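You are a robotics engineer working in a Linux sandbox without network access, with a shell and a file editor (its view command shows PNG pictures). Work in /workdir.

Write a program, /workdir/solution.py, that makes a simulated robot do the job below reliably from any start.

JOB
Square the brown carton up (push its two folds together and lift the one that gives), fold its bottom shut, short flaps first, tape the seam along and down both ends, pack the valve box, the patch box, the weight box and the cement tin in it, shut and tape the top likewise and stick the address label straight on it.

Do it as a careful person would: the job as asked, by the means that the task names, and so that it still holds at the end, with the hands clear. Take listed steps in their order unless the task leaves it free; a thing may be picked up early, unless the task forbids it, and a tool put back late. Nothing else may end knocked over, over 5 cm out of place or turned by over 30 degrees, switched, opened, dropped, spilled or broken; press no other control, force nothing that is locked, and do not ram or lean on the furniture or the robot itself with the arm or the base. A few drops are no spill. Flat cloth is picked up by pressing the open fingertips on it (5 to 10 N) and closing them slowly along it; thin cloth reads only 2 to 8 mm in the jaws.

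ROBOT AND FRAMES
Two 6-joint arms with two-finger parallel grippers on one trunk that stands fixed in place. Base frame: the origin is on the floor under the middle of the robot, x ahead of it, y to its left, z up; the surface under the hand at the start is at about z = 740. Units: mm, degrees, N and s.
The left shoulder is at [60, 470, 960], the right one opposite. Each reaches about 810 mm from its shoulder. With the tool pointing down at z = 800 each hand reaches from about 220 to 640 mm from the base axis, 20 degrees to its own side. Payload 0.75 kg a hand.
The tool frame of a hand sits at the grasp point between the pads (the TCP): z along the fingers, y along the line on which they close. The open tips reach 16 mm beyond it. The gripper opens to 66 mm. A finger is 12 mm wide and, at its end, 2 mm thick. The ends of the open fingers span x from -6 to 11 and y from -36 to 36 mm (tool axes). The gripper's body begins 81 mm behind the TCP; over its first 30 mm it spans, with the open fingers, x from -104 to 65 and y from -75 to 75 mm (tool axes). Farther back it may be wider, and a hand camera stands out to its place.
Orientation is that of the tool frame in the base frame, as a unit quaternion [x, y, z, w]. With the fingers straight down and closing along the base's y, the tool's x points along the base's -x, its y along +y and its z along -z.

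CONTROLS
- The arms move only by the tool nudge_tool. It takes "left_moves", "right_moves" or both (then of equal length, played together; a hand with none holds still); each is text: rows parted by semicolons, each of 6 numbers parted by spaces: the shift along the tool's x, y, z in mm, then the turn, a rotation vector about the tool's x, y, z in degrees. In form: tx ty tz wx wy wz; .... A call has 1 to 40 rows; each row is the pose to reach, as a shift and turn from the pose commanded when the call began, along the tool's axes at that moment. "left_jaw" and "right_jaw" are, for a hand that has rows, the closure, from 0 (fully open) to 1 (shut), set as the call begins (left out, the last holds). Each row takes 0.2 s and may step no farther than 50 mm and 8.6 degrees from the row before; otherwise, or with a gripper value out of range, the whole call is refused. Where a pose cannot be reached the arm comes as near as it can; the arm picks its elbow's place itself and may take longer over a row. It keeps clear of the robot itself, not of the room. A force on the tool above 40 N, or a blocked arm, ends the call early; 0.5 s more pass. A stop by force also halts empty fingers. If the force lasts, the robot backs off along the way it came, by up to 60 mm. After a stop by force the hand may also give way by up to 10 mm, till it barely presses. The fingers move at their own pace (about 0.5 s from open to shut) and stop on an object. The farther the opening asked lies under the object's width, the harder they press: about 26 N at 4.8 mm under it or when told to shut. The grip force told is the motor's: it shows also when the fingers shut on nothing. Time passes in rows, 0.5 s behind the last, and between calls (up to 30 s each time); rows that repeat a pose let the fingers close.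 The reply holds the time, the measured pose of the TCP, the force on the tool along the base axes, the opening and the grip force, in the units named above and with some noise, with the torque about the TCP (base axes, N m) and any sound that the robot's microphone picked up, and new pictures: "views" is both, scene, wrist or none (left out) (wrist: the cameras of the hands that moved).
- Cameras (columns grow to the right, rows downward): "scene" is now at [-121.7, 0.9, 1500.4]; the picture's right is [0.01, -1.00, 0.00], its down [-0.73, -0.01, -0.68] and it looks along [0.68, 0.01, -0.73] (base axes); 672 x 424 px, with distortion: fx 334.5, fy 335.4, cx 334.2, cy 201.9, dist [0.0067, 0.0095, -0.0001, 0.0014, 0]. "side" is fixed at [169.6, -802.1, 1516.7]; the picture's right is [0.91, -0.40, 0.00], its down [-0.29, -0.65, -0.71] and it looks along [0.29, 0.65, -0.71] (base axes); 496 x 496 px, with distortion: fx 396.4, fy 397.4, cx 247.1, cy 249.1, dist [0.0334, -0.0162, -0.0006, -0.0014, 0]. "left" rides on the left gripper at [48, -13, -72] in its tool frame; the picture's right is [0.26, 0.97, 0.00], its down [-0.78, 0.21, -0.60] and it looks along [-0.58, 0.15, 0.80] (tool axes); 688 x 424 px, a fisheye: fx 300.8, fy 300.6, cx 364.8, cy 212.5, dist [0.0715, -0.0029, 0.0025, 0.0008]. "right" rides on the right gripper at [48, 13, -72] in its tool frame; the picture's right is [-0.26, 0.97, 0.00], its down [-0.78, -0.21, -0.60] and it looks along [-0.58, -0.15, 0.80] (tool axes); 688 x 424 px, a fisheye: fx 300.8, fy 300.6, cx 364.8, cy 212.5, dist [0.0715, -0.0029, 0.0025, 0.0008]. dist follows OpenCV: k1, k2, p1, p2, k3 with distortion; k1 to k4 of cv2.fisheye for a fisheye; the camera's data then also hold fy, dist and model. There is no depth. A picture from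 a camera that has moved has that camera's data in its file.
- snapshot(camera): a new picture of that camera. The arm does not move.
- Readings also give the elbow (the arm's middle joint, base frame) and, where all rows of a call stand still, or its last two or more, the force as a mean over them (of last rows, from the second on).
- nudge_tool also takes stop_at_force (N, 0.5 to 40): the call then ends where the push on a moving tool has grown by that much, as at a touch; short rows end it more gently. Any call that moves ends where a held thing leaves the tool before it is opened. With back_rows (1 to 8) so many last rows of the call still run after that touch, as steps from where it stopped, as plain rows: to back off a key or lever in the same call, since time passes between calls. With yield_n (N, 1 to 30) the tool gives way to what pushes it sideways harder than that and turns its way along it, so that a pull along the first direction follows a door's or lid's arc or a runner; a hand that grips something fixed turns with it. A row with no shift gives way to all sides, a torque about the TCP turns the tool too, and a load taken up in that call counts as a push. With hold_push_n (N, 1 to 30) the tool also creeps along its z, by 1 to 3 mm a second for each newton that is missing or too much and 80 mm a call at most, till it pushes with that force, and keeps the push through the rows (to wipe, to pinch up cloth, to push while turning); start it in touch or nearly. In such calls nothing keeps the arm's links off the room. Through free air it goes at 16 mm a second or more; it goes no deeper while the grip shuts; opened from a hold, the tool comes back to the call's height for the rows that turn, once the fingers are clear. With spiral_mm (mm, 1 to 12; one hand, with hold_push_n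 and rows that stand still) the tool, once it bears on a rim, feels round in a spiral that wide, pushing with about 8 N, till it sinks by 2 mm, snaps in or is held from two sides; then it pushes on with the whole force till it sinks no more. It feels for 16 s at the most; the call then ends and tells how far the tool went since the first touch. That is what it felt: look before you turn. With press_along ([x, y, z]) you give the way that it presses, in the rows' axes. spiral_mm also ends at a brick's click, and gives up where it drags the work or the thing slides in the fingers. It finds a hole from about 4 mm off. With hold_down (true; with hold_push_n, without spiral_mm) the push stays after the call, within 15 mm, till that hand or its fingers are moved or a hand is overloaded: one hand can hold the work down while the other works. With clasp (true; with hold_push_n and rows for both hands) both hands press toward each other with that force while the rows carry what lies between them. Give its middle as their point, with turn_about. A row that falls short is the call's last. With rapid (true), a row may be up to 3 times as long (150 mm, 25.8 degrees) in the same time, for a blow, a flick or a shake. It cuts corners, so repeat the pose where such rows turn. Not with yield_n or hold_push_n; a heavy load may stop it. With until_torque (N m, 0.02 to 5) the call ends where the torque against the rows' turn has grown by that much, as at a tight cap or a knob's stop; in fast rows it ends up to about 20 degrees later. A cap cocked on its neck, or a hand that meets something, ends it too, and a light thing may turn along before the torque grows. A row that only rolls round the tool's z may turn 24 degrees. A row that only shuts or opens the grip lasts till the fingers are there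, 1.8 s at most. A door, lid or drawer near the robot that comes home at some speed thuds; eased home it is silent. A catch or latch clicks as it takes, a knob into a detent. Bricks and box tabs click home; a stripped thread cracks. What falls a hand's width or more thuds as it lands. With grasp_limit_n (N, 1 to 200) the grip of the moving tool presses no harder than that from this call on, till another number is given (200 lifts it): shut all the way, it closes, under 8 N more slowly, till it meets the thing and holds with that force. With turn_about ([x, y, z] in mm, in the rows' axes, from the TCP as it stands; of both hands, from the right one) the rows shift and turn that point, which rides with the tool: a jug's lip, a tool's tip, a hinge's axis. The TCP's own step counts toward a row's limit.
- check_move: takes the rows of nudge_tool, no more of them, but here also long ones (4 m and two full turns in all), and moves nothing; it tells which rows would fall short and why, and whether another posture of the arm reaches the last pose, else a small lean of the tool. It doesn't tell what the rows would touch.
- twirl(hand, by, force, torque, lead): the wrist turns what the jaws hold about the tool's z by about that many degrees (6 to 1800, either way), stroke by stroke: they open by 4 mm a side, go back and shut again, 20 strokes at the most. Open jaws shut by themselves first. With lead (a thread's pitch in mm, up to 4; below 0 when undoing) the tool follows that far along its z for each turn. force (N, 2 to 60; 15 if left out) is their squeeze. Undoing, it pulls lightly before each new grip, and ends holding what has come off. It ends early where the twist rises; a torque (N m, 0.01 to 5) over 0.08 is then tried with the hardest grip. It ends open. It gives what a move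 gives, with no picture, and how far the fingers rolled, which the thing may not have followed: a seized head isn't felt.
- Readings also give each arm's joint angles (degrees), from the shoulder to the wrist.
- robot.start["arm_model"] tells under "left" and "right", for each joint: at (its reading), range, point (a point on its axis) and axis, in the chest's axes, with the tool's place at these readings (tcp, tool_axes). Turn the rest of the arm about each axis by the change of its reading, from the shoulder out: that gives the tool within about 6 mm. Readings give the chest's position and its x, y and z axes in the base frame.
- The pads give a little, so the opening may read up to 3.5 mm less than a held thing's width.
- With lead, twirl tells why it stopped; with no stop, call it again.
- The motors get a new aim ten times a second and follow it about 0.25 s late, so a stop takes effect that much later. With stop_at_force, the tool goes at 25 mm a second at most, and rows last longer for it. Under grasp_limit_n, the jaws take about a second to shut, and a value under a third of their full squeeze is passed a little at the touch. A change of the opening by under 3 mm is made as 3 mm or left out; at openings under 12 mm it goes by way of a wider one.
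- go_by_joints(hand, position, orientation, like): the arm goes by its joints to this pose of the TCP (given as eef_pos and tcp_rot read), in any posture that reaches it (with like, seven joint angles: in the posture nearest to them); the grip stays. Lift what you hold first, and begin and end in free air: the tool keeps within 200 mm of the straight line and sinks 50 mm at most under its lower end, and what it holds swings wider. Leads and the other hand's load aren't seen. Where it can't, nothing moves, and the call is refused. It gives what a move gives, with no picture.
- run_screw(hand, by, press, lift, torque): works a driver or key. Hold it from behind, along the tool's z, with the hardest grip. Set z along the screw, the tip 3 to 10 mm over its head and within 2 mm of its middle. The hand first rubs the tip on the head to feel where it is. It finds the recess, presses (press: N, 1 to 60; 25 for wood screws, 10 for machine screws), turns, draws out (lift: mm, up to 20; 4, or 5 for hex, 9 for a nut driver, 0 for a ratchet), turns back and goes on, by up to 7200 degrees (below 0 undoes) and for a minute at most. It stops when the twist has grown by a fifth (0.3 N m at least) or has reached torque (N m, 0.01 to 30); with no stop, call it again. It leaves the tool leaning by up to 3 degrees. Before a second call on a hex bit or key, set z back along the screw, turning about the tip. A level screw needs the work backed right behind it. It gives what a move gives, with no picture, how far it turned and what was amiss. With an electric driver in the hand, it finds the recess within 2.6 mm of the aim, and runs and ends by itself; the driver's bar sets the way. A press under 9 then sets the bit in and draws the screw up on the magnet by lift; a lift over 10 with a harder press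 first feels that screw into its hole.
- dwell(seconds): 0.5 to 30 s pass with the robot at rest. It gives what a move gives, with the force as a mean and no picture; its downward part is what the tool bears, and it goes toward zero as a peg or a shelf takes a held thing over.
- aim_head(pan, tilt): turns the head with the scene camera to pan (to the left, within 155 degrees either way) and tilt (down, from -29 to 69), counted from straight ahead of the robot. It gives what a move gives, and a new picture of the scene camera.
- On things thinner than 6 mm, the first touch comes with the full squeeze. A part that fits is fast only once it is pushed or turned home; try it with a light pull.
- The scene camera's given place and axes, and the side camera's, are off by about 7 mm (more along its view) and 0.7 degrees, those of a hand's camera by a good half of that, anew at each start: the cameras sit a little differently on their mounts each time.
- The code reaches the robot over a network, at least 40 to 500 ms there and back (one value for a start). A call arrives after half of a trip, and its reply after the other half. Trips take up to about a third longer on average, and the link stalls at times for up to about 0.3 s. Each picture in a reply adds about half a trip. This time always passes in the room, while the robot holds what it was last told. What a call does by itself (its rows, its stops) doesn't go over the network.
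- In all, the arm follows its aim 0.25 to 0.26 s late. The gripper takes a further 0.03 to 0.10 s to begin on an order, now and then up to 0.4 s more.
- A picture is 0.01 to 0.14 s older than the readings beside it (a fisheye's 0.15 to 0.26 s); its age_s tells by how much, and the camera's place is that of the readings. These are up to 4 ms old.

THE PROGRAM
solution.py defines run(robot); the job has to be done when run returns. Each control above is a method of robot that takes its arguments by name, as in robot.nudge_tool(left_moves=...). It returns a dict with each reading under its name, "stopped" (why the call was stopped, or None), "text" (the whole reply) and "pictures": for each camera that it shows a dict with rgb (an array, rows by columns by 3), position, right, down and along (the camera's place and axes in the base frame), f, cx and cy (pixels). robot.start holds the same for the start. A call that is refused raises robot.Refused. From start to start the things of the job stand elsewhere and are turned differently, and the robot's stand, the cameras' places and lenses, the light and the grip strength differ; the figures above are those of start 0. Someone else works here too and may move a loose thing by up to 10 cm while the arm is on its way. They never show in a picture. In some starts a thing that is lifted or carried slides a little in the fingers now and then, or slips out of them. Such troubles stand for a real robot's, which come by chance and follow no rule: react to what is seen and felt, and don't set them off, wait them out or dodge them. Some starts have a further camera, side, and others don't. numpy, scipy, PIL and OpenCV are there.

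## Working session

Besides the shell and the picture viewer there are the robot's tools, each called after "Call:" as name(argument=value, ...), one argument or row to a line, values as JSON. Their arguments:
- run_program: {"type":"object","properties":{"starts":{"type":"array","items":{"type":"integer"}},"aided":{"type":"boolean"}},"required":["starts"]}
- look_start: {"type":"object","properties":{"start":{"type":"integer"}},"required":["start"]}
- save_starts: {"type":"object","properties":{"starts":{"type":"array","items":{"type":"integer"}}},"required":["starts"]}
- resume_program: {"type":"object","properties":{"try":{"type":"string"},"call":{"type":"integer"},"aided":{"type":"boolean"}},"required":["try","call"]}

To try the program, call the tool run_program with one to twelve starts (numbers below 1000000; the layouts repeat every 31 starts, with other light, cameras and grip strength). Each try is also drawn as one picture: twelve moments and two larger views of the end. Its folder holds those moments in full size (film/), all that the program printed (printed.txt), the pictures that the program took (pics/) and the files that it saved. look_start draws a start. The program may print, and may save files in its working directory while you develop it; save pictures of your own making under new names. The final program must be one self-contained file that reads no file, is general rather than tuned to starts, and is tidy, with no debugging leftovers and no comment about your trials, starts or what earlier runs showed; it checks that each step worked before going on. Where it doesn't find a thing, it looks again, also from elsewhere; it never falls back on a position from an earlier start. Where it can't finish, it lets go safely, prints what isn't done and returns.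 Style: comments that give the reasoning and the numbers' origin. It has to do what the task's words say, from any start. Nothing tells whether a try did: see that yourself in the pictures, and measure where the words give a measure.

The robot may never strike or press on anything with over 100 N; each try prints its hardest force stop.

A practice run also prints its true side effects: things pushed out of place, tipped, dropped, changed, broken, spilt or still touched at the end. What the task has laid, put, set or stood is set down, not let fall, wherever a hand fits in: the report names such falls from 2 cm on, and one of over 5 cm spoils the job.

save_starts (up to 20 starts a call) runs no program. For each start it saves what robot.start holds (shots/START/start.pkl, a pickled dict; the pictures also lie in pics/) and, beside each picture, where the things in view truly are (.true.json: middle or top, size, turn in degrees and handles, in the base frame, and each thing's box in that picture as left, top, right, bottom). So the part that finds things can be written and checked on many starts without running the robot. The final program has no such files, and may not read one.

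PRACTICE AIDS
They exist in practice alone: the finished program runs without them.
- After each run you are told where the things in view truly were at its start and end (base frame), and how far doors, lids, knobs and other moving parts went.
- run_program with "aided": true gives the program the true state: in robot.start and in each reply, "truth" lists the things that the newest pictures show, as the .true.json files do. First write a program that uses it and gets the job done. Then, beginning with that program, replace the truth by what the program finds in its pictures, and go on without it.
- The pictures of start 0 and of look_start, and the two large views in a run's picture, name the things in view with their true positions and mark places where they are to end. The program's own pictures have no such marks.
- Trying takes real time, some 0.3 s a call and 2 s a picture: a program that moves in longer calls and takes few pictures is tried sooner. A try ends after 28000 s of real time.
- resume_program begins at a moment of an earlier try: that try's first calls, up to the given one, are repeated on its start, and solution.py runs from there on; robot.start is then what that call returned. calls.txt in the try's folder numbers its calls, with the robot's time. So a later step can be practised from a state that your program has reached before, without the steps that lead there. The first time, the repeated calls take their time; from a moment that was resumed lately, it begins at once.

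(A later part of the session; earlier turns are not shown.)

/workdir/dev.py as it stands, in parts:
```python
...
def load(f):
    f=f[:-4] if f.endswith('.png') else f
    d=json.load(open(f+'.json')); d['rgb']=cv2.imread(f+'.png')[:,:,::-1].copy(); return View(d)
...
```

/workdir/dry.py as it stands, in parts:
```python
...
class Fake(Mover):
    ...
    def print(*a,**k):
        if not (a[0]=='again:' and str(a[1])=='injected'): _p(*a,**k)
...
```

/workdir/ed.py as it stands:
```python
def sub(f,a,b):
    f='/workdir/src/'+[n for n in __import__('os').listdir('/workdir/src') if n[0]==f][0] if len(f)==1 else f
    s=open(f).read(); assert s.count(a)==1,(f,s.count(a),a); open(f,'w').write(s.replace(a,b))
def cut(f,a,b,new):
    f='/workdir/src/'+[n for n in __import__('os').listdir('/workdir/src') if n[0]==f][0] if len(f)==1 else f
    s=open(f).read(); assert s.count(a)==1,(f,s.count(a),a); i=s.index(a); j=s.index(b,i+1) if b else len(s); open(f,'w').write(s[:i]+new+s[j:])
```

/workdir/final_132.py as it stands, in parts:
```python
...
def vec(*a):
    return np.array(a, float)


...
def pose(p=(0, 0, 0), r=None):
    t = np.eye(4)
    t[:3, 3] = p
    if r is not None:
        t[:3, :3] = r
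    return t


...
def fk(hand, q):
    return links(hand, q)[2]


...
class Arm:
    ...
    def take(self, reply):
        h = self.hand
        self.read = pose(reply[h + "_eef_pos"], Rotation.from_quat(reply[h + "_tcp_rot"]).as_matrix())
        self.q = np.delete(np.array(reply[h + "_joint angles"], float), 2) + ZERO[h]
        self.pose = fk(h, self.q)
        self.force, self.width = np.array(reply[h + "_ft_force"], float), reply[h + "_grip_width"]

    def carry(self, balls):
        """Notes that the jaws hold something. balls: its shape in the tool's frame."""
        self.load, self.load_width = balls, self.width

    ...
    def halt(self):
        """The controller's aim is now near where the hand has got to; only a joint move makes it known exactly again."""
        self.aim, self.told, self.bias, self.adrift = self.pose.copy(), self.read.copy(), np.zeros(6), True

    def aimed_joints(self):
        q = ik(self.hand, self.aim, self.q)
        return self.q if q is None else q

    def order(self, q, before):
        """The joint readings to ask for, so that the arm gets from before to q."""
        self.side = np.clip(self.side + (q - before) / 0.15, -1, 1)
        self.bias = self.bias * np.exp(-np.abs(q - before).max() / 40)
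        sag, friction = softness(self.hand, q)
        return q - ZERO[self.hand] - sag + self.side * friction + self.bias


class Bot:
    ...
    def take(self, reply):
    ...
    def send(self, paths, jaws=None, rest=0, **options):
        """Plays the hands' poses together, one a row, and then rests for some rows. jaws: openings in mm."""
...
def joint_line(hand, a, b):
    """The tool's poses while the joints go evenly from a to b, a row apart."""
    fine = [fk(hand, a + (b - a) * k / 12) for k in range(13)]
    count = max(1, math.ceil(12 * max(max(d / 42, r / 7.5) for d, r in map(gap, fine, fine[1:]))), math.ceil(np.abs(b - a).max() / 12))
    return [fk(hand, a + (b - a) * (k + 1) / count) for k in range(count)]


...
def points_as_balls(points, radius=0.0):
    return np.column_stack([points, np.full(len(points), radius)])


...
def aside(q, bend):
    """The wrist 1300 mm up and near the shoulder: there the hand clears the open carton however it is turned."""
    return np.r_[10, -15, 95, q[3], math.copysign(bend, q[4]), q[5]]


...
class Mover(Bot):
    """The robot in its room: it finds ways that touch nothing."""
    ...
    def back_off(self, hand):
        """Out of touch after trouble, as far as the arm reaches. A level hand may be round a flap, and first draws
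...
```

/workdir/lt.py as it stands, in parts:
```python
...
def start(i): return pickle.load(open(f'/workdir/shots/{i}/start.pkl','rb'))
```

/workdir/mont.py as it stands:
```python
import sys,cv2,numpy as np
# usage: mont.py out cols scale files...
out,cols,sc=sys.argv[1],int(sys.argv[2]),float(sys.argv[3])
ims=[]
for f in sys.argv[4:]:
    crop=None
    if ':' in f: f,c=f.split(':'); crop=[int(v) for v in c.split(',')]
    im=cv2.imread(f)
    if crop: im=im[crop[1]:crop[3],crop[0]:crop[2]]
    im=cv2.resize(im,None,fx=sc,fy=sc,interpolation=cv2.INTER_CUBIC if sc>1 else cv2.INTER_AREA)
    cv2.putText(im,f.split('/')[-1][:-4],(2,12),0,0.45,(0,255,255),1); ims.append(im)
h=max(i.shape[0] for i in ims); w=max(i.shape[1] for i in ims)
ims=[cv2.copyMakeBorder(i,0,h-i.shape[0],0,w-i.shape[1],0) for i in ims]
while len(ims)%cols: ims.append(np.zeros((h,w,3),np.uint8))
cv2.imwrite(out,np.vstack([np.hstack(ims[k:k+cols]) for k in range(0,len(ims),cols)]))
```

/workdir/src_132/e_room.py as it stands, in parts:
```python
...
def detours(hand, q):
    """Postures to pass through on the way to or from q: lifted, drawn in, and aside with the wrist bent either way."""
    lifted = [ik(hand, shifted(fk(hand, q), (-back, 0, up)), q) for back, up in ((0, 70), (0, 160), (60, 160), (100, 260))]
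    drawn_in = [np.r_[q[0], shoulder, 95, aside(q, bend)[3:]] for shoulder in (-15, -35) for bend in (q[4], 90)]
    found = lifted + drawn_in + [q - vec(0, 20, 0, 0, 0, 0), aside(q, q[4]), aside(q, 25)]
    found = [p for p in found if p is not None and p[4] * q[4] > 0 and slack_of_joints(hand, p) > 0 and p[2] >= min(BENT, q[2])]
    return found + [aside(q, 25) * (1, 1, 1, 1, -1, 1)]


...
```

View /workdir/runs/132_start99/film.png

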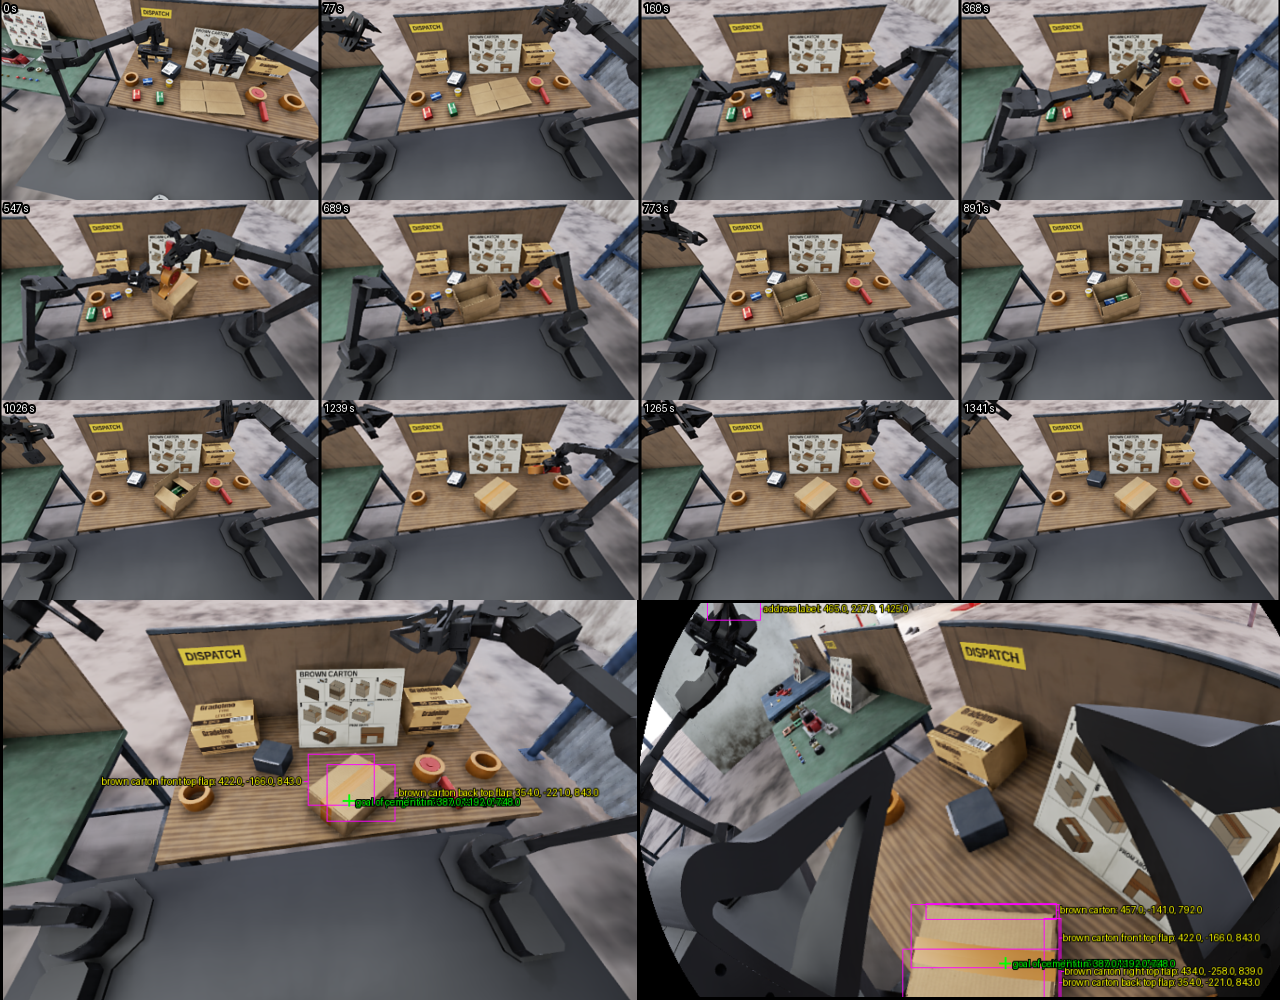

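```bash
cd /workdir && sed -n 1,3p runs/132_start99/calls.txt; sed -n '590,622p' runs/132_start99/calls.txt | cut -c1-200; python3 mont.py v/a.png 2 0.9 runs/132_start99/pics/648_scene.png runs/132_start99/pics/651_left.png runs/132_start99/pics/703_scene.png; cat runs/132_start99/pics/651_left.json | head -c 1200
```

```text
1 0.8 s go_by_joints
2 1.6 s go_by_joints
3 4.3 s nudge_tool
590 1245.5 s nudge_tool
591 1246.7 s nudge_tool
592 1247.9 s nudge_tool
593 1249.2 s nudge_tool
594 1250.8 s nudge_tool
595 1252.4 s nudge_tool
596 1255.2 s nudge_tool
597 1255.3 s snapshot
598 1256.3 s nudge_tool
599 1257.1 s nudge_tool
600 1257.2 s snapshot
601 1257.7 s snapshot
602 1260.5 s nudge_tool
603 1261.7 s nudge_tool
604 1261.8 s snapshot
605 1262.7 s nudge_tool
606 1265.2 s nudge_tool
607 1265.3 s snapshot
608 1266.4 s nudge_tool
609 1266.5 s snapshot
610 1274.4 s nudge_tool
611 1275.8 s nudge_tool
612 1275.9 s snapshot
613 1278.0 s nudge_tool
614 1279.0 s nudge_tool
615 1280.2 s nudge_tool
616 1281.3 s nudge_tool
617 1283.3 s nudge_tool
618 1288.5 s nudge_tool
619 1289.4 s nudge_tool
620 1298.2 s nudge_tool
621 1300.6 s nudge_tool
622 1301.9 s nudge_tool
{"position": [413.9, 73.8, 919.3], "right": [-0.3658, -0.05, -0.9294], "down": [-0.4494, 0.8839, 0.1293], "along": [0.8151, 0.465, -0.3457], "f": 300.8, "cx": 364.8, "cy": 212.5, "fy": 300.6, "dist": [0.0715, -0.0029, 0.0025, 0.0008], "model": "fisheye", "age_s": 0.247}
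```

View /workdir/v/a.png

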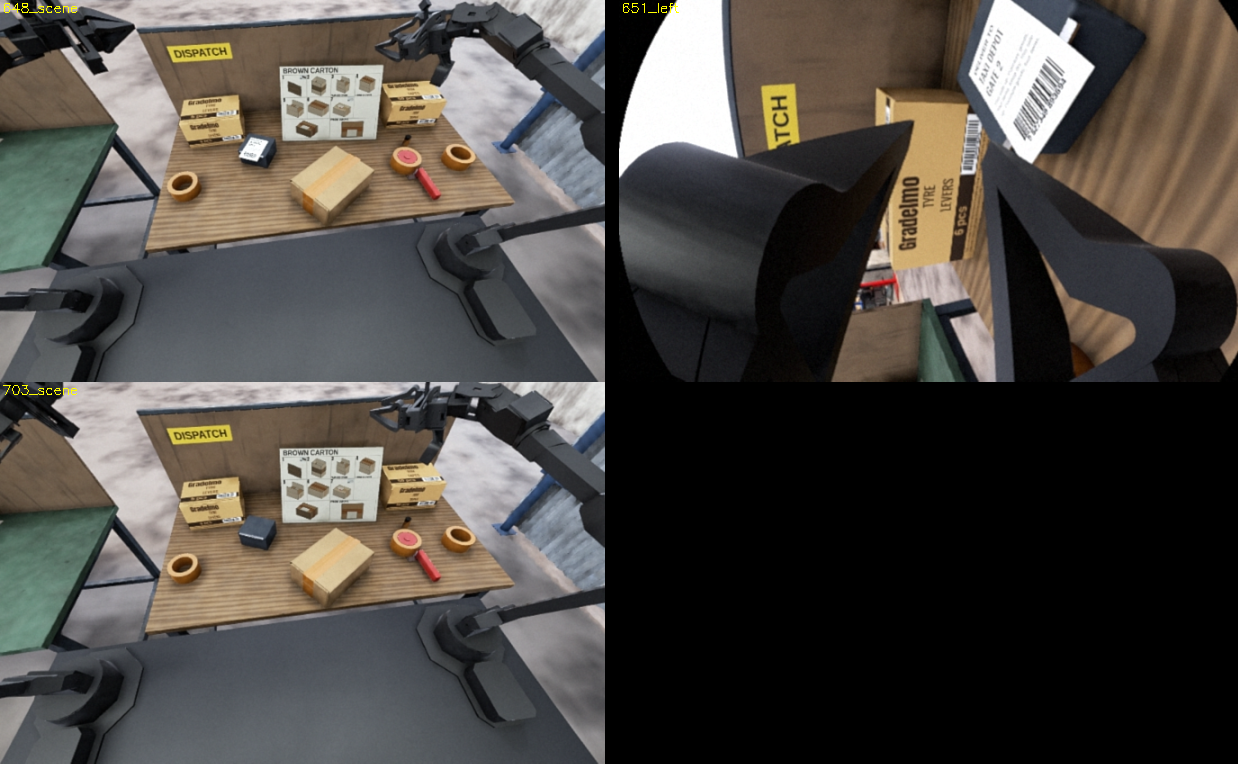

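```bash
cd /workdir && cat peek.py; cat > solution.py <<'EOF'
import numpy as np, pickle
def run(robot):
    s = robot.start
    print(s["text"][:1500])
    pickle.dump({k: v for k, v in s.items() if k != "pictures"}, open("st.pkl", "wb"))
    r = robot.aim_head(pan=30, tilt=15)
    robot.snapshot(camera="left")
    robot.snapshot(camera="right")
    q = s["left_joint angles"]
    try:
        r = robot.go_by_joints(hand="left", position=list(s["left_eef_pos"]), orientation=list(s["left_tcp_rot"]), like=list(q))
        print("ok", r["left_joint angles"])
    except robot.Refused as e:
        print("refused", e)
    print(robot.check_move(left_moves="0 0 -10 0 0 0")["text"][:600])
EOF
sed -n '/^def fk/,/^def ways/p' src/a_geometry.py | head -90
```

```text
import cv2
def run(robot):
    print("\n".join(l for l in robot.start["text"].split("\n") if l.startswith(("left_e","right_e","left_j","right_j","left_ft","right_ft","left_wr","right_wr")))[:900])
    for c in ("scene","left","right","side"):
        try: cv2.imwrite("p_%s.png"%c,robot.snapshot(camera=c)["pictures"][c]["rgb"][:,:,::-1])
        except Exception as e: pass
def fk(hand, q):
    return links(hand, q)[2]


def slack_of_joints(hand, q):
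    """Degrees left to the nearest end of a joint's range. A nearly straight elbow counts as an end too: the joints'
    friction then reads as a force along the arm, at 30 degrees as enough for a force stop."""
    return min(np.min(q - Q_LO - ZERO[hand]), np.min(Q_HI + ZERO[hand] - q), (q[2] - 24) / 2)


def postures(hand, t):
    """The sets of joint angles (elbow up, wrist bent either way) that put the tool at t."""
    m = MIRROR[hand]
    w = t[:3, 3] - WRIST * t[:3, 2] - SHOULDER[hand]
    upper = norm(UPPER_ARM)
    c = (w @ w - upper ** 2 - FOREARM ** 2) / (2 * upper * FOREARM)
    if abs(c) > 1:
        return []
    bend, knee = math.acos(c), math.atan2(UPPER_ARM[0], UPPER_ARM[2])
    q1 = math.degrees(math.atan2(w[1], w[0]))
    q2 = math.degrees(math.atan2(math.hypot(w[0], w[1]), w[2]) - knee
                      - math.atan2(FOREARM * math.sin(bend), upper + FOREARM * math.cos(bend)))
    q3 = math.degrees(bend + knee)
    r = (rot(Z, q1) @ rot(Y, q2 + q3)).T @ t[:3, :3]
    found = []
    for s in (1, -1):
        q5 = s * math.degrees(math.acos(min(1.0, max(-1.0, r[2, 2]))))
        q4 = math.degrees(math.atan2(s * r[1, 2], s * r[0, 2]))
        q6 = math.degrees(math.atan2(s * r[2, 1], -s * r[2, 0]))
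        found.append(vec(m * q1, q2, q3, m * q4, q5, m * q6))
    return [q for q in found if slack_of_joints(hand, q) > -4]


def wrist_motor(hand, q):
    """The middle of the motor that stands out to one side of the wrist."""
    return at(fk(hand, np.r_[q[:5], 0]), (-50, 0, 45 - WRIST))


def slack_of_posture(hand, q):
    """Also counts a nearly straight wrist, where small turns of the tool swing the forearm's roll about, and the
    mm between the wrist's motor and the robot's own stand."""
    x, _, z = wrist_motor(hand, q)
    return min(slack_of_joints(hand, q), abs(q[4]) - 6, max(x - STAND_EDGE, z - STAND_TOP) - 32)


def ik(hand, t, near):
    return min(postures(hand, t), key=lambda q: np.abs(q - near)[3:].sum(), default=None)


def follow(hand, poses, q):
    """Joint angles along the poses from q on, or None where the arm would have to jump."""
    path = []
    for t in poses:
        before, q = q, ik(hand, t, q)
        if q is None or np.abs(q - before).max() > 45:
            return None
        path.append(q)
    return path


def ways(hand, poses, bend=None):
```

Call:
resume_program(
  try="132_start99",
  call=621,
)

```text
start 99: the program ran to its end; ended at 1304 s after 5 calls; force stops 1, the hardest at 44 N; side effects: depot label is still touched; picture: runs/133_start99/film.png
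truly, at the start (base frame, mm): brown carton middle [427.0, -146.0, 742.0], turned -83.0 degrees; valve box middle [343.0, 107.0, 761.0], turned -166.0 degrees; brown carton inside top [383.0, -151.0, 828.0], turned -83.0 degrees; patch box middle [340.0, 273.0, 756.0], turned -163.0 degrees; weight box middle [475.0, 225.0, 757.0], turned -69.0 degrees; cement tin middle [481.0, 63.0, 766.0], turned -106.0 degrees; address label middle [588.0, 80.0, 815.0], turned -115.0 degrees; brown carton left bottom flap middle [334.0, -122.0, 749.0], turned to 0.0 degrees (shut 90.0, open 0.0); brown carton front bottom flap middle [334.0, -157.0, 742.0], turned to 0.0 degrees (shut 90.0, open 0.0); brown carton left wall middle [423.0, -111.0, 749.0], turned to 2.0 degrees (shut 90.0, open 0.0); brown carton back bottom flap middle [353.0, -326.0, 752.0], turned to 0.0 degrees (shut 90.0, open 0.0); brown carton back wall middle [446.0, -315.0, 752.0], turned to 178.0 degrees (shut 90.0, open 0.0); brown carton left top flap middle [512.0, -101.0, 749.0], turned to 0.0 degrees (shut 90.0, open 0.0); brown carton front top flap middle [520.0, -136.0, 742.0], turned to 0.0 degrees (shut 90.0, open 0.0); brown carton back top flap middle [540.0, -304.0, 752.0], turned to 0.0 degrees (shut 90.0, open 0.0); spare tape roll middle [470.0, 350.0, 764.0], turned -90.0 degrees
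truly, at the end (base frame, mm): brown carton middle [457.0, -141.0, 792.0], turned -54.0 degrees; valve box middle [453.0, -217.0, 768.0], turned 121.0 degrees; brown carton inside top [387.0, -192.0, 748.0], turned -54.0 degrees; patch box middle [336.0, -183.0, 763.0], turned 128.0 degrees; weight box middle [401.0, -141.0, 764.0], turned 127.0 degrees; cement tin middle [391.0, -253.0, 773.0], turned -96.0 degrees; address label middle [534.0, 277.0, 1391.0], turned -137.0 degrees; brown carton right top flap middle [434.0, -258.0, 839.0], turned to 90.0 degrees (shut 90.0, open 0.0); brown carton back top flap middle [354.0, -221.0, 843.0], turned to 90.2 degrees (shut 90.0, open 0.0); brown carton front top flap middle [422.0, -166.0, 843.0], turned to 90.3 degrees (shut 90.0, open 0.0); brown carton right wall middle [460.0, -292.0, 792.0], turned to 88.7 degrees (shut 90.0, open 0.0)
truly, parts that move: brown carton left bottom flap turns from 90 (shut) to 0 (open) degrees: 0 at the start, 0 to 113.3 on the way, 89.7 at the end; brown carton front bottom flap turns from 90 (shut) to 0 (open) degrees: 0 at the start, -1.5 to 90.3 on the way, 90 at the end; brown carton left wall turns from 90 (shut) to 0 (open) degrees: 2 at the start, 2 to 135 on the way, 88.7 at the end; brown carton back bottom flap turns from 90 (shut) to 0 (open) degrees: 0 at the start, -1.5 to 90.3 on the way, 90 at the end; brown carton back wall turns from 90 (shut) to 0 (open) degrees: 178 at the start, 45 to 178 on the way, 91.3 at the end; brown carton left top flap turns from 90 (shut) to 0 (open) degrees: 0 at the start, 0 to 116.4 on the way, 90 at the end; brown carton front top flap turns from 90 (shut) to 0 (open) degrees: 0 at the start, -2 to 90.3 on the way, 90.3 at the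 end; brown carton back top flap turns from 90 (shut) to 0 (open) degrees: 0 at the start, 0 to 90.3 on the way, 90.2 at the end
t: 1300.6
left_eef_pos: [490.6, 322.1, 1386.0]
left_tcp_rot: [0.256, -0.506, 0.702, -0.431]
left_ft_force: [11.8, -2.4, 6.2]
left_wrist_torque: [0.12, -0.13, -0.14]
left_grip_width: 0.0
left_finger_force: 32.8
left_joint angles: [10.3, -14.9, 0.0, 95.4, 121.4, 23.6, -30.5]
left_elbow: [41.0, 473.9, 1265.0]
right_eef_pos: [465.2, -305.7, 1234.0]
right_tcp_rot: [0.776, 0.325, 0.511, -0.177]
right_ft_force: [2.7, 0.0, 2.1]
right_wrist_torque: [-0.01, 0.05, 0.01]
right_grip_width: 66.0
right_finger_force: 0.1
right_joint angles: [9.1, -15.4, 0.0, 95.5, 42.4, 47.0, 129.4]
right_elbow: [38.0, -473.0, 1265.1]
left joints allow a turn about the tool's z of: [140.0, -200.0]
chest position: [0.0, -0.1, 959.9]
chest axes: [[1.0, 0.0, 0.0], [0.0, 1.0, 0.0], [0.0, 0.0, 1.0]]
head pan, tilt: [-8.0, 51.9]
stops so far: 1, the hardest at 44 N
ok [10.3, -14.9, 0.0, 95.6, 121.6, 23.5, -30.7]
every row is in reach
```

```bash
cd /workdir && grep -n "Q_LO\|Q_HI\|BENT =" -B2 src/a_geometry.py | head -30; sed -n '/^def ways/,$p' src/a_geometry.py; python3 - <<'EOF'
import pickle
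s=pickle.load(open('/workdir/shots/0/start.pkl','rb'))
for j in s['arm_model']['left']['joints'] if 'joints' in s['arm_model']['left'] else s['arm_model']['left'].items(): print(j)
EOF
python3 mont.py v/a.png 2 0.9 runs/133_start99/pics/*.png; ls runs/133_start99/pics/*.png
```

```text
155-STAND_EDGE, STAND_TOP = 186.0, 835.0    # of the platform that both arms are bolted to
156-UPPER_ARM, FOREARM, WRIST = vec(59.55, 0, 300), 300.0, 199.7
157:Q_LO, Q_HI = vec(-175, -104, 2, -175, -105, -175), vec(175, 70, 178, 175, 126, 175)
158:BENT = 38.0     # an elbow angle that is safely short of straight, which is 11
--
179-    """Degrees left to the nearest end of a joint's range. A nearly straight elbow counts as an end too: the joints'
180-    friction then reads as a force along the arm, at 30 degrees as enough for a force stop."""
181:    return min(np.min(q - Q_LO - ZERO[hand]), np.min(Q_HI + ZERO[hand] - q), (q[2] - 24) / 2)
def ways(hand, poses, bend=None):
    """(joint slack, first joint angles) for each posture that carries through all the poses. bend: the wrist's sign."""
    poses = chain(poses, 50, 8)
    paths = filter(None, (follow(hand, poses, q) for q in postures(hand, poses[0]) if bend is None or bend * q[4] > 0))
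    return [(min(slack_of_posture(hand, q) for q in path), path[0]) for path in paths]


def ease(hand, poses, bend=None):
    """The joint slack of the best way through the poses; below 0, there is none."""
    return max((slack for slack, _ in ways(hand, poses, bend)), default=-99.0)
('at', [56.09, 36.53, 0.0, 54.81, -0.03, 89.44, 56.03])
('range', [[-175.0, 175.0], [-104.0, 70.0], [0.0, 0.0], [2.0, 178.0], [-175.0, 175.0], [-105.0, 126.0], [-175.0, 175.0]])
('point', [[60.0, 470.0, -48.0], [60.0, 470.0, 0.0], [60.0, 470.0, 0.0], [186.3, 282.1, 205.6], [297.8, 116.1, 200.9], [353.6, 33.2, 198.6], [352.9, 34.4, 93.8]])
('axis', [[0.0, 0.0, -1.0], [0.83, 0.5578, 0.0], [0.0, 0.0, 0.0], [0.83, 0.5578, 0.0], [-0.5577, 0.8297, 0.0235], [0.83, 0.5578, 0.0005], [0.0072, -0.0117, 0.9999]])
('slides', [False, False, False, False, False, False, False])
('tcp', [352.2, 35.5, -1.1])
('tool_axes', [[-1.0, 0.0003, 0.0064], [0.0004, 0.9999, 0.0117], [-0.0064, 0.0117, -0.9999]])
runs/133_start99/pics/676_scene.png
runs/133_start99/pics/677_left.png
runs/133_start99/pics/678_right.png
```

View /workdir/v/a.png

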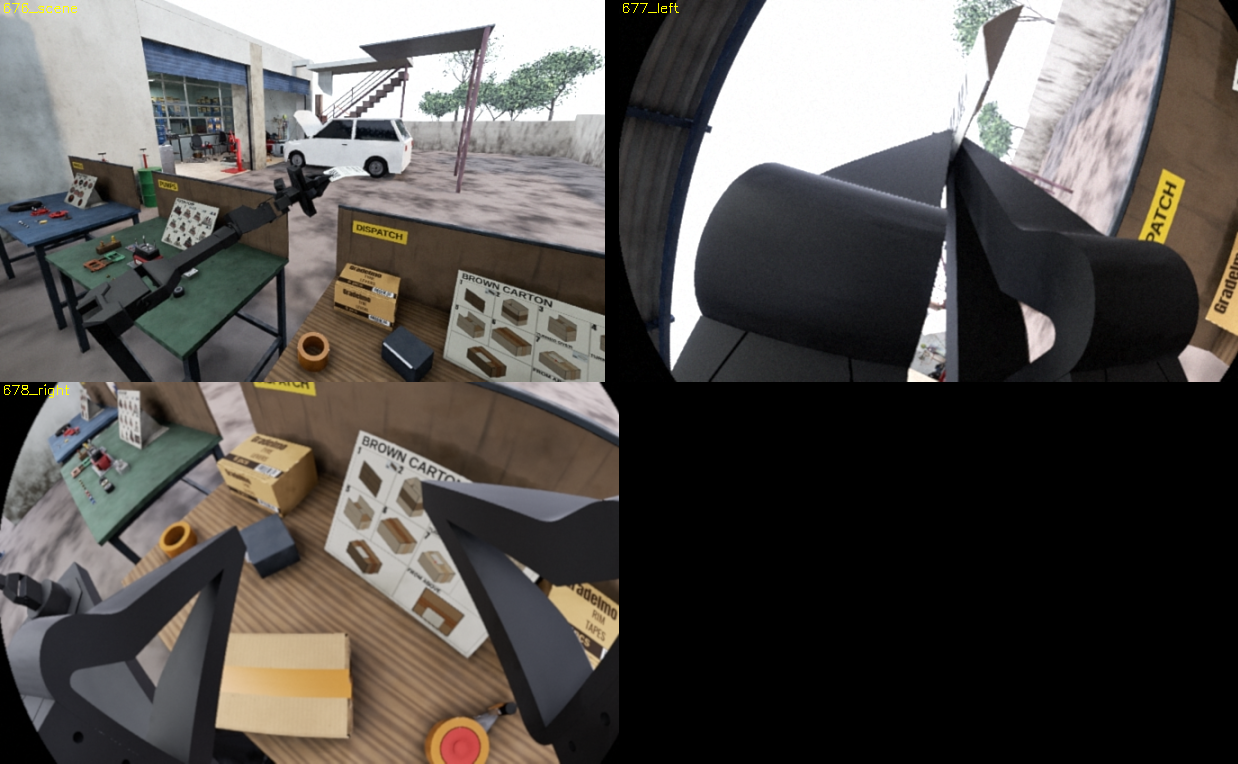

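```bash
cd /workdir && cp final_132.py solution.py && cat >> solution.py <<'EOF'


def run(robot):
    np.set_printoptions(precision=1, suppress=True, linewidth=200)
    bot = Mover(robot)
    arm = bot.arm[L]
    arm.jaw = 0
    arm.carry(points_as_balls([(0, 0, 60)], 10))
    def tryit(tag, q, like=True):
        t = fk(L, q)
        try:
            r = robot.go_by_joints(hand=L, position=t[:3, 3].tolist(), orientation=Rotation.from_matrix(t[:3, :3]).as_quat().tolist(), **({"like": np.insert(q, 2, 0).tolist()} if like else {}))
            bot.take(r); arm.halt()
            print(tag, "ok", q, arm.q)
        except robot.Refused as e:
            print(tag, "refused", q, e)
    bot.back_off(R); bot.back_off(L)
    print(arm.q, arm.pose[:3, 3], bot.arm[R].q, bot.arm[R].pose[:3, 3])
    tryit("order", arm.order(arm.q, arm.q))
    tryit("same", arm.q)
    tryit("same, no like", arm.q, False)
    tryit("bend+15", arm.q + vec(0, 0, 0, 0, 15, 0))
    tryit("aside", aside(arm.q, 45))
EOF
```

```text
(no output)
```

Call:
resume_program(
  try="132_start99",
  call=621,
)

```text
start 99: the program ran to its end; ended at 1309 s after 9 calls; force stops 0; side effects: depot label is still touched; picture: runs/134_start99/film.png
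truly, at the start (base frame, mm): brown carton middle [427.0, -146.0, 742.0], turned -83.0 degrees; valve box middle [343.0, 107.0, 761.0], turned -166.0 degrees; brown carton inside top [383.0, -151.0, 828.0], turned -83.0 degrees; patch box middle [340.0, 273.0, 756.0], turned -163.0 degrees; weight box middle [475.0, 225.0, 757.0], turned -69.0 degrees; cement tin middle [481.0, 63.0, 766.0], turned -106.0 degrees; address label middle [588.0, 80.0, 815.0], turned -115.0 degrees; brown carton left bottom flap middle [334.0, -122.0, 749.0], turned to 0.0 degrees (shut 90.0, open 0.0); brown carton front bottom flap middle [334.0, -157.0, 742.0], turned to 0.0 degrees (shut 90.0, open 0.0); brown carton left wall middle [423.0, -111.0, 749.0], turned to 2.0 degrees (shut 90.0, open 0.0); brown carton back bottom flap middle [353.0, -326.0, 752.0], turned to 0.0 degrees (shut 90.0, open 0.0); brown carton back wall middle [446.0, -315.0, 752.0], turned to 178.0 degrees (shut 90.0, open 0.0); brown carton left top flap middle [512.0, -101.0, 749.0], turned to 0.0 degrees (shut 90.0, open 0.0); brown carton front top flap middle [520.0, -136.0, 742.0], turned to 0.0 degrees (shut 90.0, open 0.0); brown carton back top flap middle [540.0, -304.0, 752.0], turned to 0.0 degrees (shut 90.0, open 0.0); spare tape roll middle [470.0, 350.0, 764.0], turned -90.0 degrees
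truly, at the end (base frame, mm): brown carton middle [457.0, -141.0, 792.0], turned -54.0 degrees; address label middle [464.0, 229.0, 1421.0], turned -154.0 degrees; brown carton right top flap middle [434.0, -258.0, 839.0], turned to 90.0 degrees (shut 90.0, open 0.0); brown carton back top flap middle [354.0, -221.0, 843.0], turned to 90.2 degrees (shut 90.0, open 0.0); brown carton front top flap middle [422.0, -166.0, 843.0], turned to 90.3 degrees (shut 90.0, open 0.0)
truly, parts that move: brown carton left bottom flap turns from 90 (shut) to 0 (open) degrees: 0 at the start, 0 to 0 on the way, 0 at the end; brown carton front bottom flap turns from 90 (shut) to 0 (open) degrees: 0 at the start, 0 to 0 on the way, 0 at the end; brown carton left wall turns from 90 (shut) to 0 (open) degrees: 2 at the start, 2 to 2 on the way, 2 at the end; brown carton back bottom flap turns from 90 (shut) to 0 (open) degrees: 0 at the start, 0 to 0 on the way, 0 at the end; brown carton back wall turns from 90 (shut) to 0 (open) degrees: 178 at the start, 178 to 178 on the way, 178 at the end; brown carton left top flap turns from 90 (shut) to 0 (open) degrees: 0 at the start, 0 to 0 on the way, 0 at the end; brown carton front top flap turns from 90 (shut) to 0 (open) degrees: 0 at the start, 0 to 90.3 on the way, 90.3 at the end; brown carton back top flap turns from 90 (shut) to 0 (open) degrees: 0 at the start, 0 to 90.2 on the way, 90.2 at the end
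[  7.4 -22.5 103.  122.3  26.7 -30.1] [ 451.   342.7 1386.2] [  5.2 -21.   96.5  43.7  52.  128.6] [ 434.6 -326.7 1257.2]
order ok [  7.2 -23.9 103.1 122.5  27.  -30. ] [  7.4 -22.5 103.2 122.6  26.7 -30.3]
same ok [  7.4 -22.5 103.2 122.6  26.7 -30.3] [  7.4 -22.6 103.2 122.5  26.7 -30.3]
same, no like ok [  7.4 -22.6 103.2 122.5  26.7 -30.3] [  7.4 -22.5 103.3 122.5  26.7 -30.3]
bend+15 ok [  7.4 -22.5 103.3 122.5  41.7 -30.3] [  7.4 -22.5 103.4 122.4  41.4 -30.3]
aside ok [ 10.  -15.   95.  122.4  45.  -30.3] [  9.9 -15.1  96.  122.2  44.6 -30.2]
```

```bash
cd /workdir && grep -n go_by runs/132_start99/calls.txt | tr '\n' ';' | cut -c1-900; cp final_132.py solution.py && cat >> solution.py <<'EOF'


def run(robot):
    np.set_printoptions(precision=1, suppress=True, linewidth=200)
    bot = Mover(robot)
    arm = bot.arm[L]
    arm.jaw = 0
    def tryit(tag, q, like=True):
        t = fk(L, q)
        try:
            r = robot.go_by_joints(hand=L, position=t[:3, 3].tolist(), orientation=Rotation.from_matrix(t[:3, :3]).as_quat().tolist(), **({"like": np.insert(q, 2, 0).tolist()} if like else {}))
            bot.take(r); arm.halt()
            print(tag, "ok", q, "->", arm.q, "t", r["t"])
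            return True
        except robot.Refused as e:
            print(tag, "REFUSED", q, t[:3, 3])
            return False
    q0 = arm.q.copy()
    print(q0)
    for roll, bend, q6, sh, el in ((121, 24, -30, -15, 95), (121, 15, -30, -15, 95), (121, 40, -30, -15, 95), (121, 24, 30, -15, 95), (121, 24, -90, -15, 95), (90, 24, -30, -15, 95), (150, 24, -30, -15, 95), (60, 24, -30, -15, 95), (121, 24, -30, -35, 95), (110, 24, -30, -15, 95), (130, 24, -30, -15, 95)):
        a = vec(10, sh, el, roll, bend, q6)
        bot.send({L: joint_line(L, arm.aimed_joints(), a)})
        if tryit("flip", a * (1, 1, 1, 1, -1, 1)):
            tryit("  back", a)
EOF
```

```text
1:1 0.8 s go_by_joints;2:2 1.6 s go_by_joints;146:146 297.8 s go_by_joints;160:160 335.1 s go_by_joints;173:173 386.1 s go_by_joints;198:198 451.7 s go_by_joints;296:296 620.8 s go_by_joints;335:335 721.4 s go_by_joints;337:337 724.1 s go_by_joints;344:344 736.2 s go_by_joints;457:457 945.4 s go_by_joints;471:471 979.6 s go_by_joints;485:485 1033.5 s go_by_joints;510:510 1099.1 s go_by_joints;
```

Call:
resume_program(
  try="132_start99",
  call=621,
)

```text
start 99: the program ran to its end; ended at 1338 s after 26 calls; force stops 0; side effects: depot label is still touched; picture: runs/135_start99/film.png
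truly, at the start (base frame, mm): brown carton middle [427.0, -146.0, 742.0], turned -83.0 degrees; valve box middle [343.0, 107.0, 761.0], turned -166.0 degrees; brown carton inside top [383.0, -151.0, 828.0], turned -83.0 degrees; patch box middle [340.0, 273.0, 756.0], turned -163.0 degrees; weight box middle [475.0, 225.0, 757.0], turned -69.0 degrees; cement tin middle [481.0, 63.0, 766.0], turned -106.0 degrees; address label middle [588.0, 80.0, 815.0], turned -115.0 degrees; brown carton left bottom flap middle [334.0, -122.0, 749.0], turned to 0.0 degrees (shut 90.0, open 0.0); brown carton front bottom flap middle [334.0, -157.0, 742.0], turned to 0.0 degrees (shut 90.0, open 0.0); brown carton left wall middle [423.0, -111.0, 749.0], turned to 2.0 degrees (shut 90.0, open 0.0); brown carton back bottom flap middle [353.0, -326.0, 752.0], turned to 0.0 degrees (shut 90.0, open 0.0); brown carton back wall middle [446.0, -315.0, 752.0], turned to 178.0 degrees (shut 90.0, open 0.0); brown carton left top flap middle [512.0, -101.0, 749.0], turned to 0.0 degrees (shut 90.0, open 0.0); brown carton front top flap middle [520.0, -136.0, 742.0], turned to 0.0 degrees (shut 90.0, open 0.0); brown carton back top flap middle [540.0, -304.0, 752.0], turned to 0.0 degrees (shut 90.0, open 0.0); spare tape roll middle [470.0, 350.0, 764.0], turned -90.0 degrees
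truly, at the end (base frame, mm): brown carton middle [457.0, -141.0, 792.0], turned -54.0 degrees; address label middle [531.0, 282.0, 1415.0], turned -139.0 degrees; brown carton right top flap middle [434.0, -258.0, 839.0], turned to 90.0 degrees (shut 90.0, open 0.0); brown carton back top flap middle [354.0, -221.0, 843.0], turned to 90.2 degrees (shut 90.0, open 0.0); brown carton front top flap middle [422.0, -166.0, 843.0], turned to 90.3 degrees (shut 90.0, open 0.0); brown carton right wall middle [460.0, -292.0, 792.0], turned to 88.7 degrees (shut 90.0, open 0.0)
truly, parts that move: brown carton left bottom flap turns from 90 (shut) to 0 (open) degrees: 0 at the start, 0 to 0 on the way, 0 at the end; brown carton front bottom flap turns from 90 (shut) to 0 (open) degrees: 0 at the start, 0 to 0 on the way, 0 at the end; brown carton left wall turns from 90 (shut) to 0 (open) degrees: 2 at the start, 2 to 2 on the way, 2 at the end; brown carton back bottom flap turns from 90 (shut) to 0 (open) degrees: 0 at the start, 0 to 0 on the way, 0 at the end; brown carton back wall turns from 90 (shut) to 0 (open) degrees: 178 at the start, 178 to 178 on the way, 178 at the end; brown carton left top flap turns from 90 (shut) to 0 (open) degrees: 0 at the start, 0 to 0 on the way, 0 at the end; brown carton front top flap turns from 90 (shut) to 0 (open) degrees: 0 at the start, 0 to 90.3 on the way, 90.3 at the end; brown carton back top flap turns from 90 (shut) to 0 (open) degrees: 0 at the start, 0 to 90.2 on the way, 90.2 at the end
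[ 10.3 -14.9  95.4 121.4  23.6 -30.5]
flip REFUSED [ 10. -15.  95. 121. -24. -30.] [ 527.3  458.3 1307.8]
flip ok [ 10. -15.  95. 121. -15. -30.] -> [  9.8 -15.   95.  121.1 -14.5 -29.9] t 1304.0
  back ok [ 10. -15.  95. 121.  15. -30.] -> [  9.8 -14.9  95.1 121.2  14.6 -30.3] t 1305.5
flip REFUSED [ 10. -15.  95. 121. -40. -30.] [ 509.9  502.4 1278.7]
flip REFUSED [ 10. -15.  95. 121. -24.  30.] [ 527.3  458.3 1307.8]
flip REFUSED [ 10. -15.  95. 121. -24. -90.] [ 527.3  458.3 1307.8]
flip ok [ 10. -15.  95.  90. -24. -30.] -> [ 10.1 -15.   95.1  89.7 -23.5 -29.5] t 1317.2
  back ok [ 10. -15.  95.  90.  24. -30.] -> [ 10.  -14.9  95.2  89.1  23.6 -29.4] t 1318.9
flip REFUSED [ 10. -15.  95. 150. -24. -30.] [ 527.2  428.9 1279.7]
flip ok [ 10. -15.  95.  60. -24. -30.] -> [ 10.  -15.   95.   59.9 -23.3 -29.5] t 1326.5
  back ok [ 10. -15.  95.  60.  24. -30.] -> [ 10.  -14.9  95.2  60.   23.7 -30.2] t 1328.3
flip REFUSED [ 10. -35.  95. 121. -24. -30.] [ 382.7  483.8 1444.9]
flip ok [ 10. -15.  95. 110. -24. -30.] -> [ 10.1 -14.9  95.  110.8 -23.6 -30.5] t 1334.8
  back ok [ 10. -15.  95. 110.  24. -30.] -> [ 10.1 -14.9  95.1 110.4  23.2 -30.5] t 1336.5
flip REFUSED [ 10. -15.  95. 130. -24. -30.] [ 527.8  450.7 1297.5]
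```

```bash
cd /workdir; cp final_132.py solution.py && cat >> solution.py <<'EOF'


def run(robot):
    np.set_printoptions(precision=1, suppress=True, linewidth=200)
    bot = Mover(robot)
    def tryit(h, q):
        t = fk(h, q)
        try:
            r = robot.go_by_joints(hand=h, position=t[:3, 3].tolist(), orientation=Rotation.from_matrix(t[:3, :3]).as_quat().tolist(), like=np.insert(q, 2, 0).tolist())
            bot.take(r); bot.arm[h].halt()
            return "ok" if np.abs(bot.arm[h].q - q).max() < 5 else "ELSE"
        except robot.Refused as e:
            return "NO"
    for h in (L, R):
        arm = bot.arm[h]
        for sign in (1, -1):
            out = []
            for roll, q6 in zip(range(160, -161, -20), itertools.cycle((-30, 60, 150, 0, -140))):
                s = np.sign(arm.q[4])
                if s != sign:
                    for r in (90, 60, 0, -60):
                        a = vec(10, -15, 95, r, 25 * s, arm.q[5])
                        bot.send({h: joint_line(h, arm.aimed_joints(), a)})
                        if tryit(h, a * (1, 1, 1, 1, -1, 1)) == "ok":
                            break
                a = vec(10, -15, 95, roll, 25 * sign, q6)
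                try:
                    bot.send({h: joint_line(h, arm.aimed_joints(), a)})
                except Trouble as e:
                    out.append("%d:T(%s)" % (roll, str(e)[:30])); continue
                r = tryit(h, a * (1, 1, 1, 1, -1, 1))
                out.append("%d:%s" % (roll, r))
                if r == "ok":
                    tryit(h, a)
            print(h, sign, " ".join(out))
EOF
```

```text
(no output)
```

Call:
resume_program(
  try="132_start99",
  call=621,
)

```text
start 99: the program ran to its end; ended at 1788 s after 204 calls; force stops 0; side effects: depot label is still touched; picture: runs/136_start99/film.png
truly, at the start (base frame, mm): brown carton middle [427.0, -146.0, 742.0], turned -83.0 degrees; valve box middle [343.0, 107.0, 761.0], turned -166.0 degrees; brown carton inside top [383.0, -151.0, 828.0], turned -83.0 degrees; patch box middle [340.0, 273.0, 756.0], turned -163.0 degrees; weight box middle [475.0, 225.0, 757.0], turned -69.0 degrees; cement tin middle [481.0, 63.0, 766.0], turned -106.0 degrees; address label middle [588.0, 80.0, 815.0], turned -115.0 degrees; brown carton left bottom flap middle [334.0, -122.0, 749.0], turned to 0.0 degrees (shut 90.0, open 0.0); brown carton front bottom flap middle [334.0, -157.0, 742.0], turned to 0.0 degrees (shut 90.0, open 0.0); brown carton left wall middle [423.0, -111.0, 749.0], turned to 2.0 degrees (shut 90.0, open 0.0); brown carton back bottom flap middle [353.0, -326.0, 752.0], turned to 0.0 degrees (shut 90.0, open 0.0); brown carton back wall middle [446.0, -315.0, 752.0], turned to 178.0 degrees (shut 90.0, open 0.0); brown carton left top flap middle [512.0, -101.0, 749.0], turned to 0.0 degrees (shut 90.0, open 0.0); brown carton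 front top flap middle [520.0, -136.0, 742.0], turned to 0.0 degrees (shut 90.0, open 0.0); brown carton back top flap middle [540.0, -304.0, 752.0], turned to 0.0 degrees (shut 90.0, open 0.0); spare tape roll middle [470.0, 350.0, 764.0], turned -90.0 degrees
truly, at the end (base frame, mm): brown carton middle [457.0, -141.0, 792.0], turned -54.0 degrees; address label middle [592.0, 348.0, 1238.0], turned 83.0 degrees
truly, parts that move: brown carton left bottom flap turns from 90 (shut) to 0 (open) degrees: 0 at the start, 0 to 0 on the way, 0 at the end; brown carton front bottom flap turns from 90 (shut) to 0 (open) degrees: 0 at the start, 0 to 0 on the way, 0 at the end; brown carton left wall turns from 90 (shut) to 0 (open) degrees: 2 at the start, 2 to 2 on the way, 2 at the end; brown carton back bottom flap turns from 90 (shut) to 0 (open) degrees: 0 at the start, 0 to 0 on the way, 0 at the end; brown carton back wall turns from 90 (shut) to 0 (open) degrees: 178 at the start, 178 to 178 on the way, 178 at the end; brown carton left top flap turns from 90 (shut) to 0 (open) degrees: 0 at the start, 0 to 0 on the way, 0 at the end; brown carton front top flap turns from 90 (shut) to 0 (open) degrees: 0 at the start, 0 to 90.3 on the way, 90.3 at the end; brown carton back top flap turns from 90 (shut) to 0 (open) degrees: 0 at the start, 0 to 90.2 on the way, 90.2 at the end
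left 1 160:ok 140:NO 120:NO 100:ok 80:ok 60:ok 40:NO 20:ok 0:ok -20:ok -40:NO -60:ok -80:ok -100:ok -120:NO -140:NO -160:ok
left -1 160:ok 140:NO 120:ok 100:ok 80:ok 60:NO 40:NO 20:ok 0:ok -20:ok -40:NO -60:NO -80:ok -100:ok -120:ok -140:NO -160:ok
right 1 160:ok 140:ok 120:ok 100:ok 80:ok 60:ok 40:ok 20:ok 0:ok -20:ok -40:ok -60:ok -80:ok -100:ok -120:ok -140:ok -160:ok
right -1 160:ok 140:ok 120:ok 100:ok 80:ok 60:ok 40:ok 20:ok 0:ok -20:ok -40:ok -60:ok -80:ok -100:ok -120:ok -140:ok -160:ok
```

```bash
cd /workdir && cat > /tmp/e.py <<'EOF'
from ed import *
sub('e','''    found = lifted + drawn_in + [q - vec(0, 20, 0, 0, 0, 0), aside(q, q[4]), aside(q, 25)]
''','''    # With something in the hand, the controller bends the wrist over only where the forearm is rolled by quarter turns.
    over = aside(q, 25)
    over[3] = np.clip(90 * round(q[3] / 90), -160, 160)
    found = lifted + drawn_in + [q - vec(0, 20, 0, 0, 0, 0), aside(q, q[4]), aside(q, 25), over]
''')
sub('e','return found + [aside(q, 25) * (1, 1, 1, 1, -1, 1)]','return found + [over * (1, 1, 1, 1, -1, 1)]')
EOF
python3 /tmp/e.py; grep go_by runs/132_start102/calls.txt | tr '\n' ';'; echo; ls runs/132_start102/pics/*.png | xargs -n1 basename | tr '\n' ' ' | sed 's/.png//g'; echo;  sed -n '326,346p' runs/132_start99/calls.txt | tr '\n' ';'; echo; ls runs/132_start99/pics/*.png | xargs -n1 basename | tr '\n' ' ' | sed 's/.png//g'
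```

```text
1 0.8 s go_by_joints;2 1.6 s go_by_joints;198 374.5 s go_by_joints;223 443.9 s go_by_joints;323 612.8 s go_by_joints;355 697.6 s go_by_joints;403 792.0 s go_by_joints;405 795.2 s go_by_joints;419 815.9 s go_by_joints;421 819.1 s go_by_joints;435 838.7 s go_by_joints;437 841.9 s go_by_joints;450 860.0 s go_by_joints;452 863.2 s go_by_joints;529 1002.2 s go_by_joints;543 1036.5 s go_by_joints;557 1089.7 s go_by_joints;582 1155.3 s go_by_joints;696 1350.5 s go_by_joints;
000_left 000_right 000_scene 000_side 004_left 005_right 008_left 009_right 010_scene 011_scene 012_scene 013_scene 014_scene 015_scene 016_scene 017_scene 019_left 020_right 023_left 024_right 026_left 027_right 030_left 031_right 033_left 035_right 037_left 038_right 042_scene 043_scene 045_scene 047_scene 049_scene 051_scene 053_scene 057_left 077_left 096_left 115_left 133_scene 142_scene 151_scene 161_scene 195_scene 208_scene 211_scene 223_scene 261_scene 265_right 268_right 278_right 281_right 285_right 297_right 317_right 333_right 347_scene 350_scene 351_scene 354_right 357_scene 374_scene 389_scene 392_scene 397_left 414_scene 417_scene 431_scene 434_left 447_scene 450_left 463_scene 466_left 479_scene 482_left 494_scene 497_left 513_scene 516_left 519_scene 522_left 538_scene 541_scene 544_left 560_scene 563_left 566_scene 581_scene 594_scene 629_scene 633_right 636_right 645_right 648_right 652_right 664_right 683_right 701_right 715_scene 718_scene 719_scene 722_right 725_scene 727_scene 730_left 745_right 759_scene 760_scene 
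326 707.2 s nudge_tool;327 709.4 s nudge_tool;328 709.5 s snapshot;329 711.0 s nudge_tool;330 712.1 s nudge_tool;331 713.5 s nudge_tool;332 714.7 s nudge_tool;333 715.5 s nudge_tool;334 720.6 s nudge_tool;335 721.4 s go_by_joints;336 723.2 s nudge_tool;337 724.1 s go_by_joints;338 725.1 s nudge_tool;339 725.3 s snapshot;340 728.7 s nudge_tool;341 729.7 s nudge_tool;342 729.8 s snapshot;343 734.5 s nudge_tool;344 736.2 s go_by_joints;345 739.5 s nudge_tool;346 740.5 s nudge_tool;
000_left 000_right 000_scene 000_side 004_left 005_right 008_left 009_right 010_scene 011_scene 012_scene 013_scene 014_scene 015_scene 016_scene 017_scene 019_left 020_right 023_left 024_right 026_left 027_right 030_left 031_right 033_left 035_right 037_left 038_right 042_scene 043_scene 045_scene 047_scene 049_scene 051_scene 053_scene 057_left 077_left 096_scene 105_scene 139_scene 150_scene 162_scene 165_scene 182_scene 196_scene 233_scene 237_right 240_right 250_right 253_right 257_right 269_right 288_right 303_right 316_scene 319_scene 320_scene 323_right 326_scene 342_scene 357_scene 360_scene 363_left 374_scene 377_left 382_left 399_scene 402_scene 405_left 421_scene 424_left 427_scene 430_left 433_left 449_scene 452_scene 465_scene 468_left 484_scene 487_left 490_scene 505_scene 518_scene 553_scene 557_right 560_right 569_right 572_right 576_right 589_right 607_right 622_right 636_scene 639_scene 640_scene 643_right 646_scene 648_scene 651_left 703_scene 
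```

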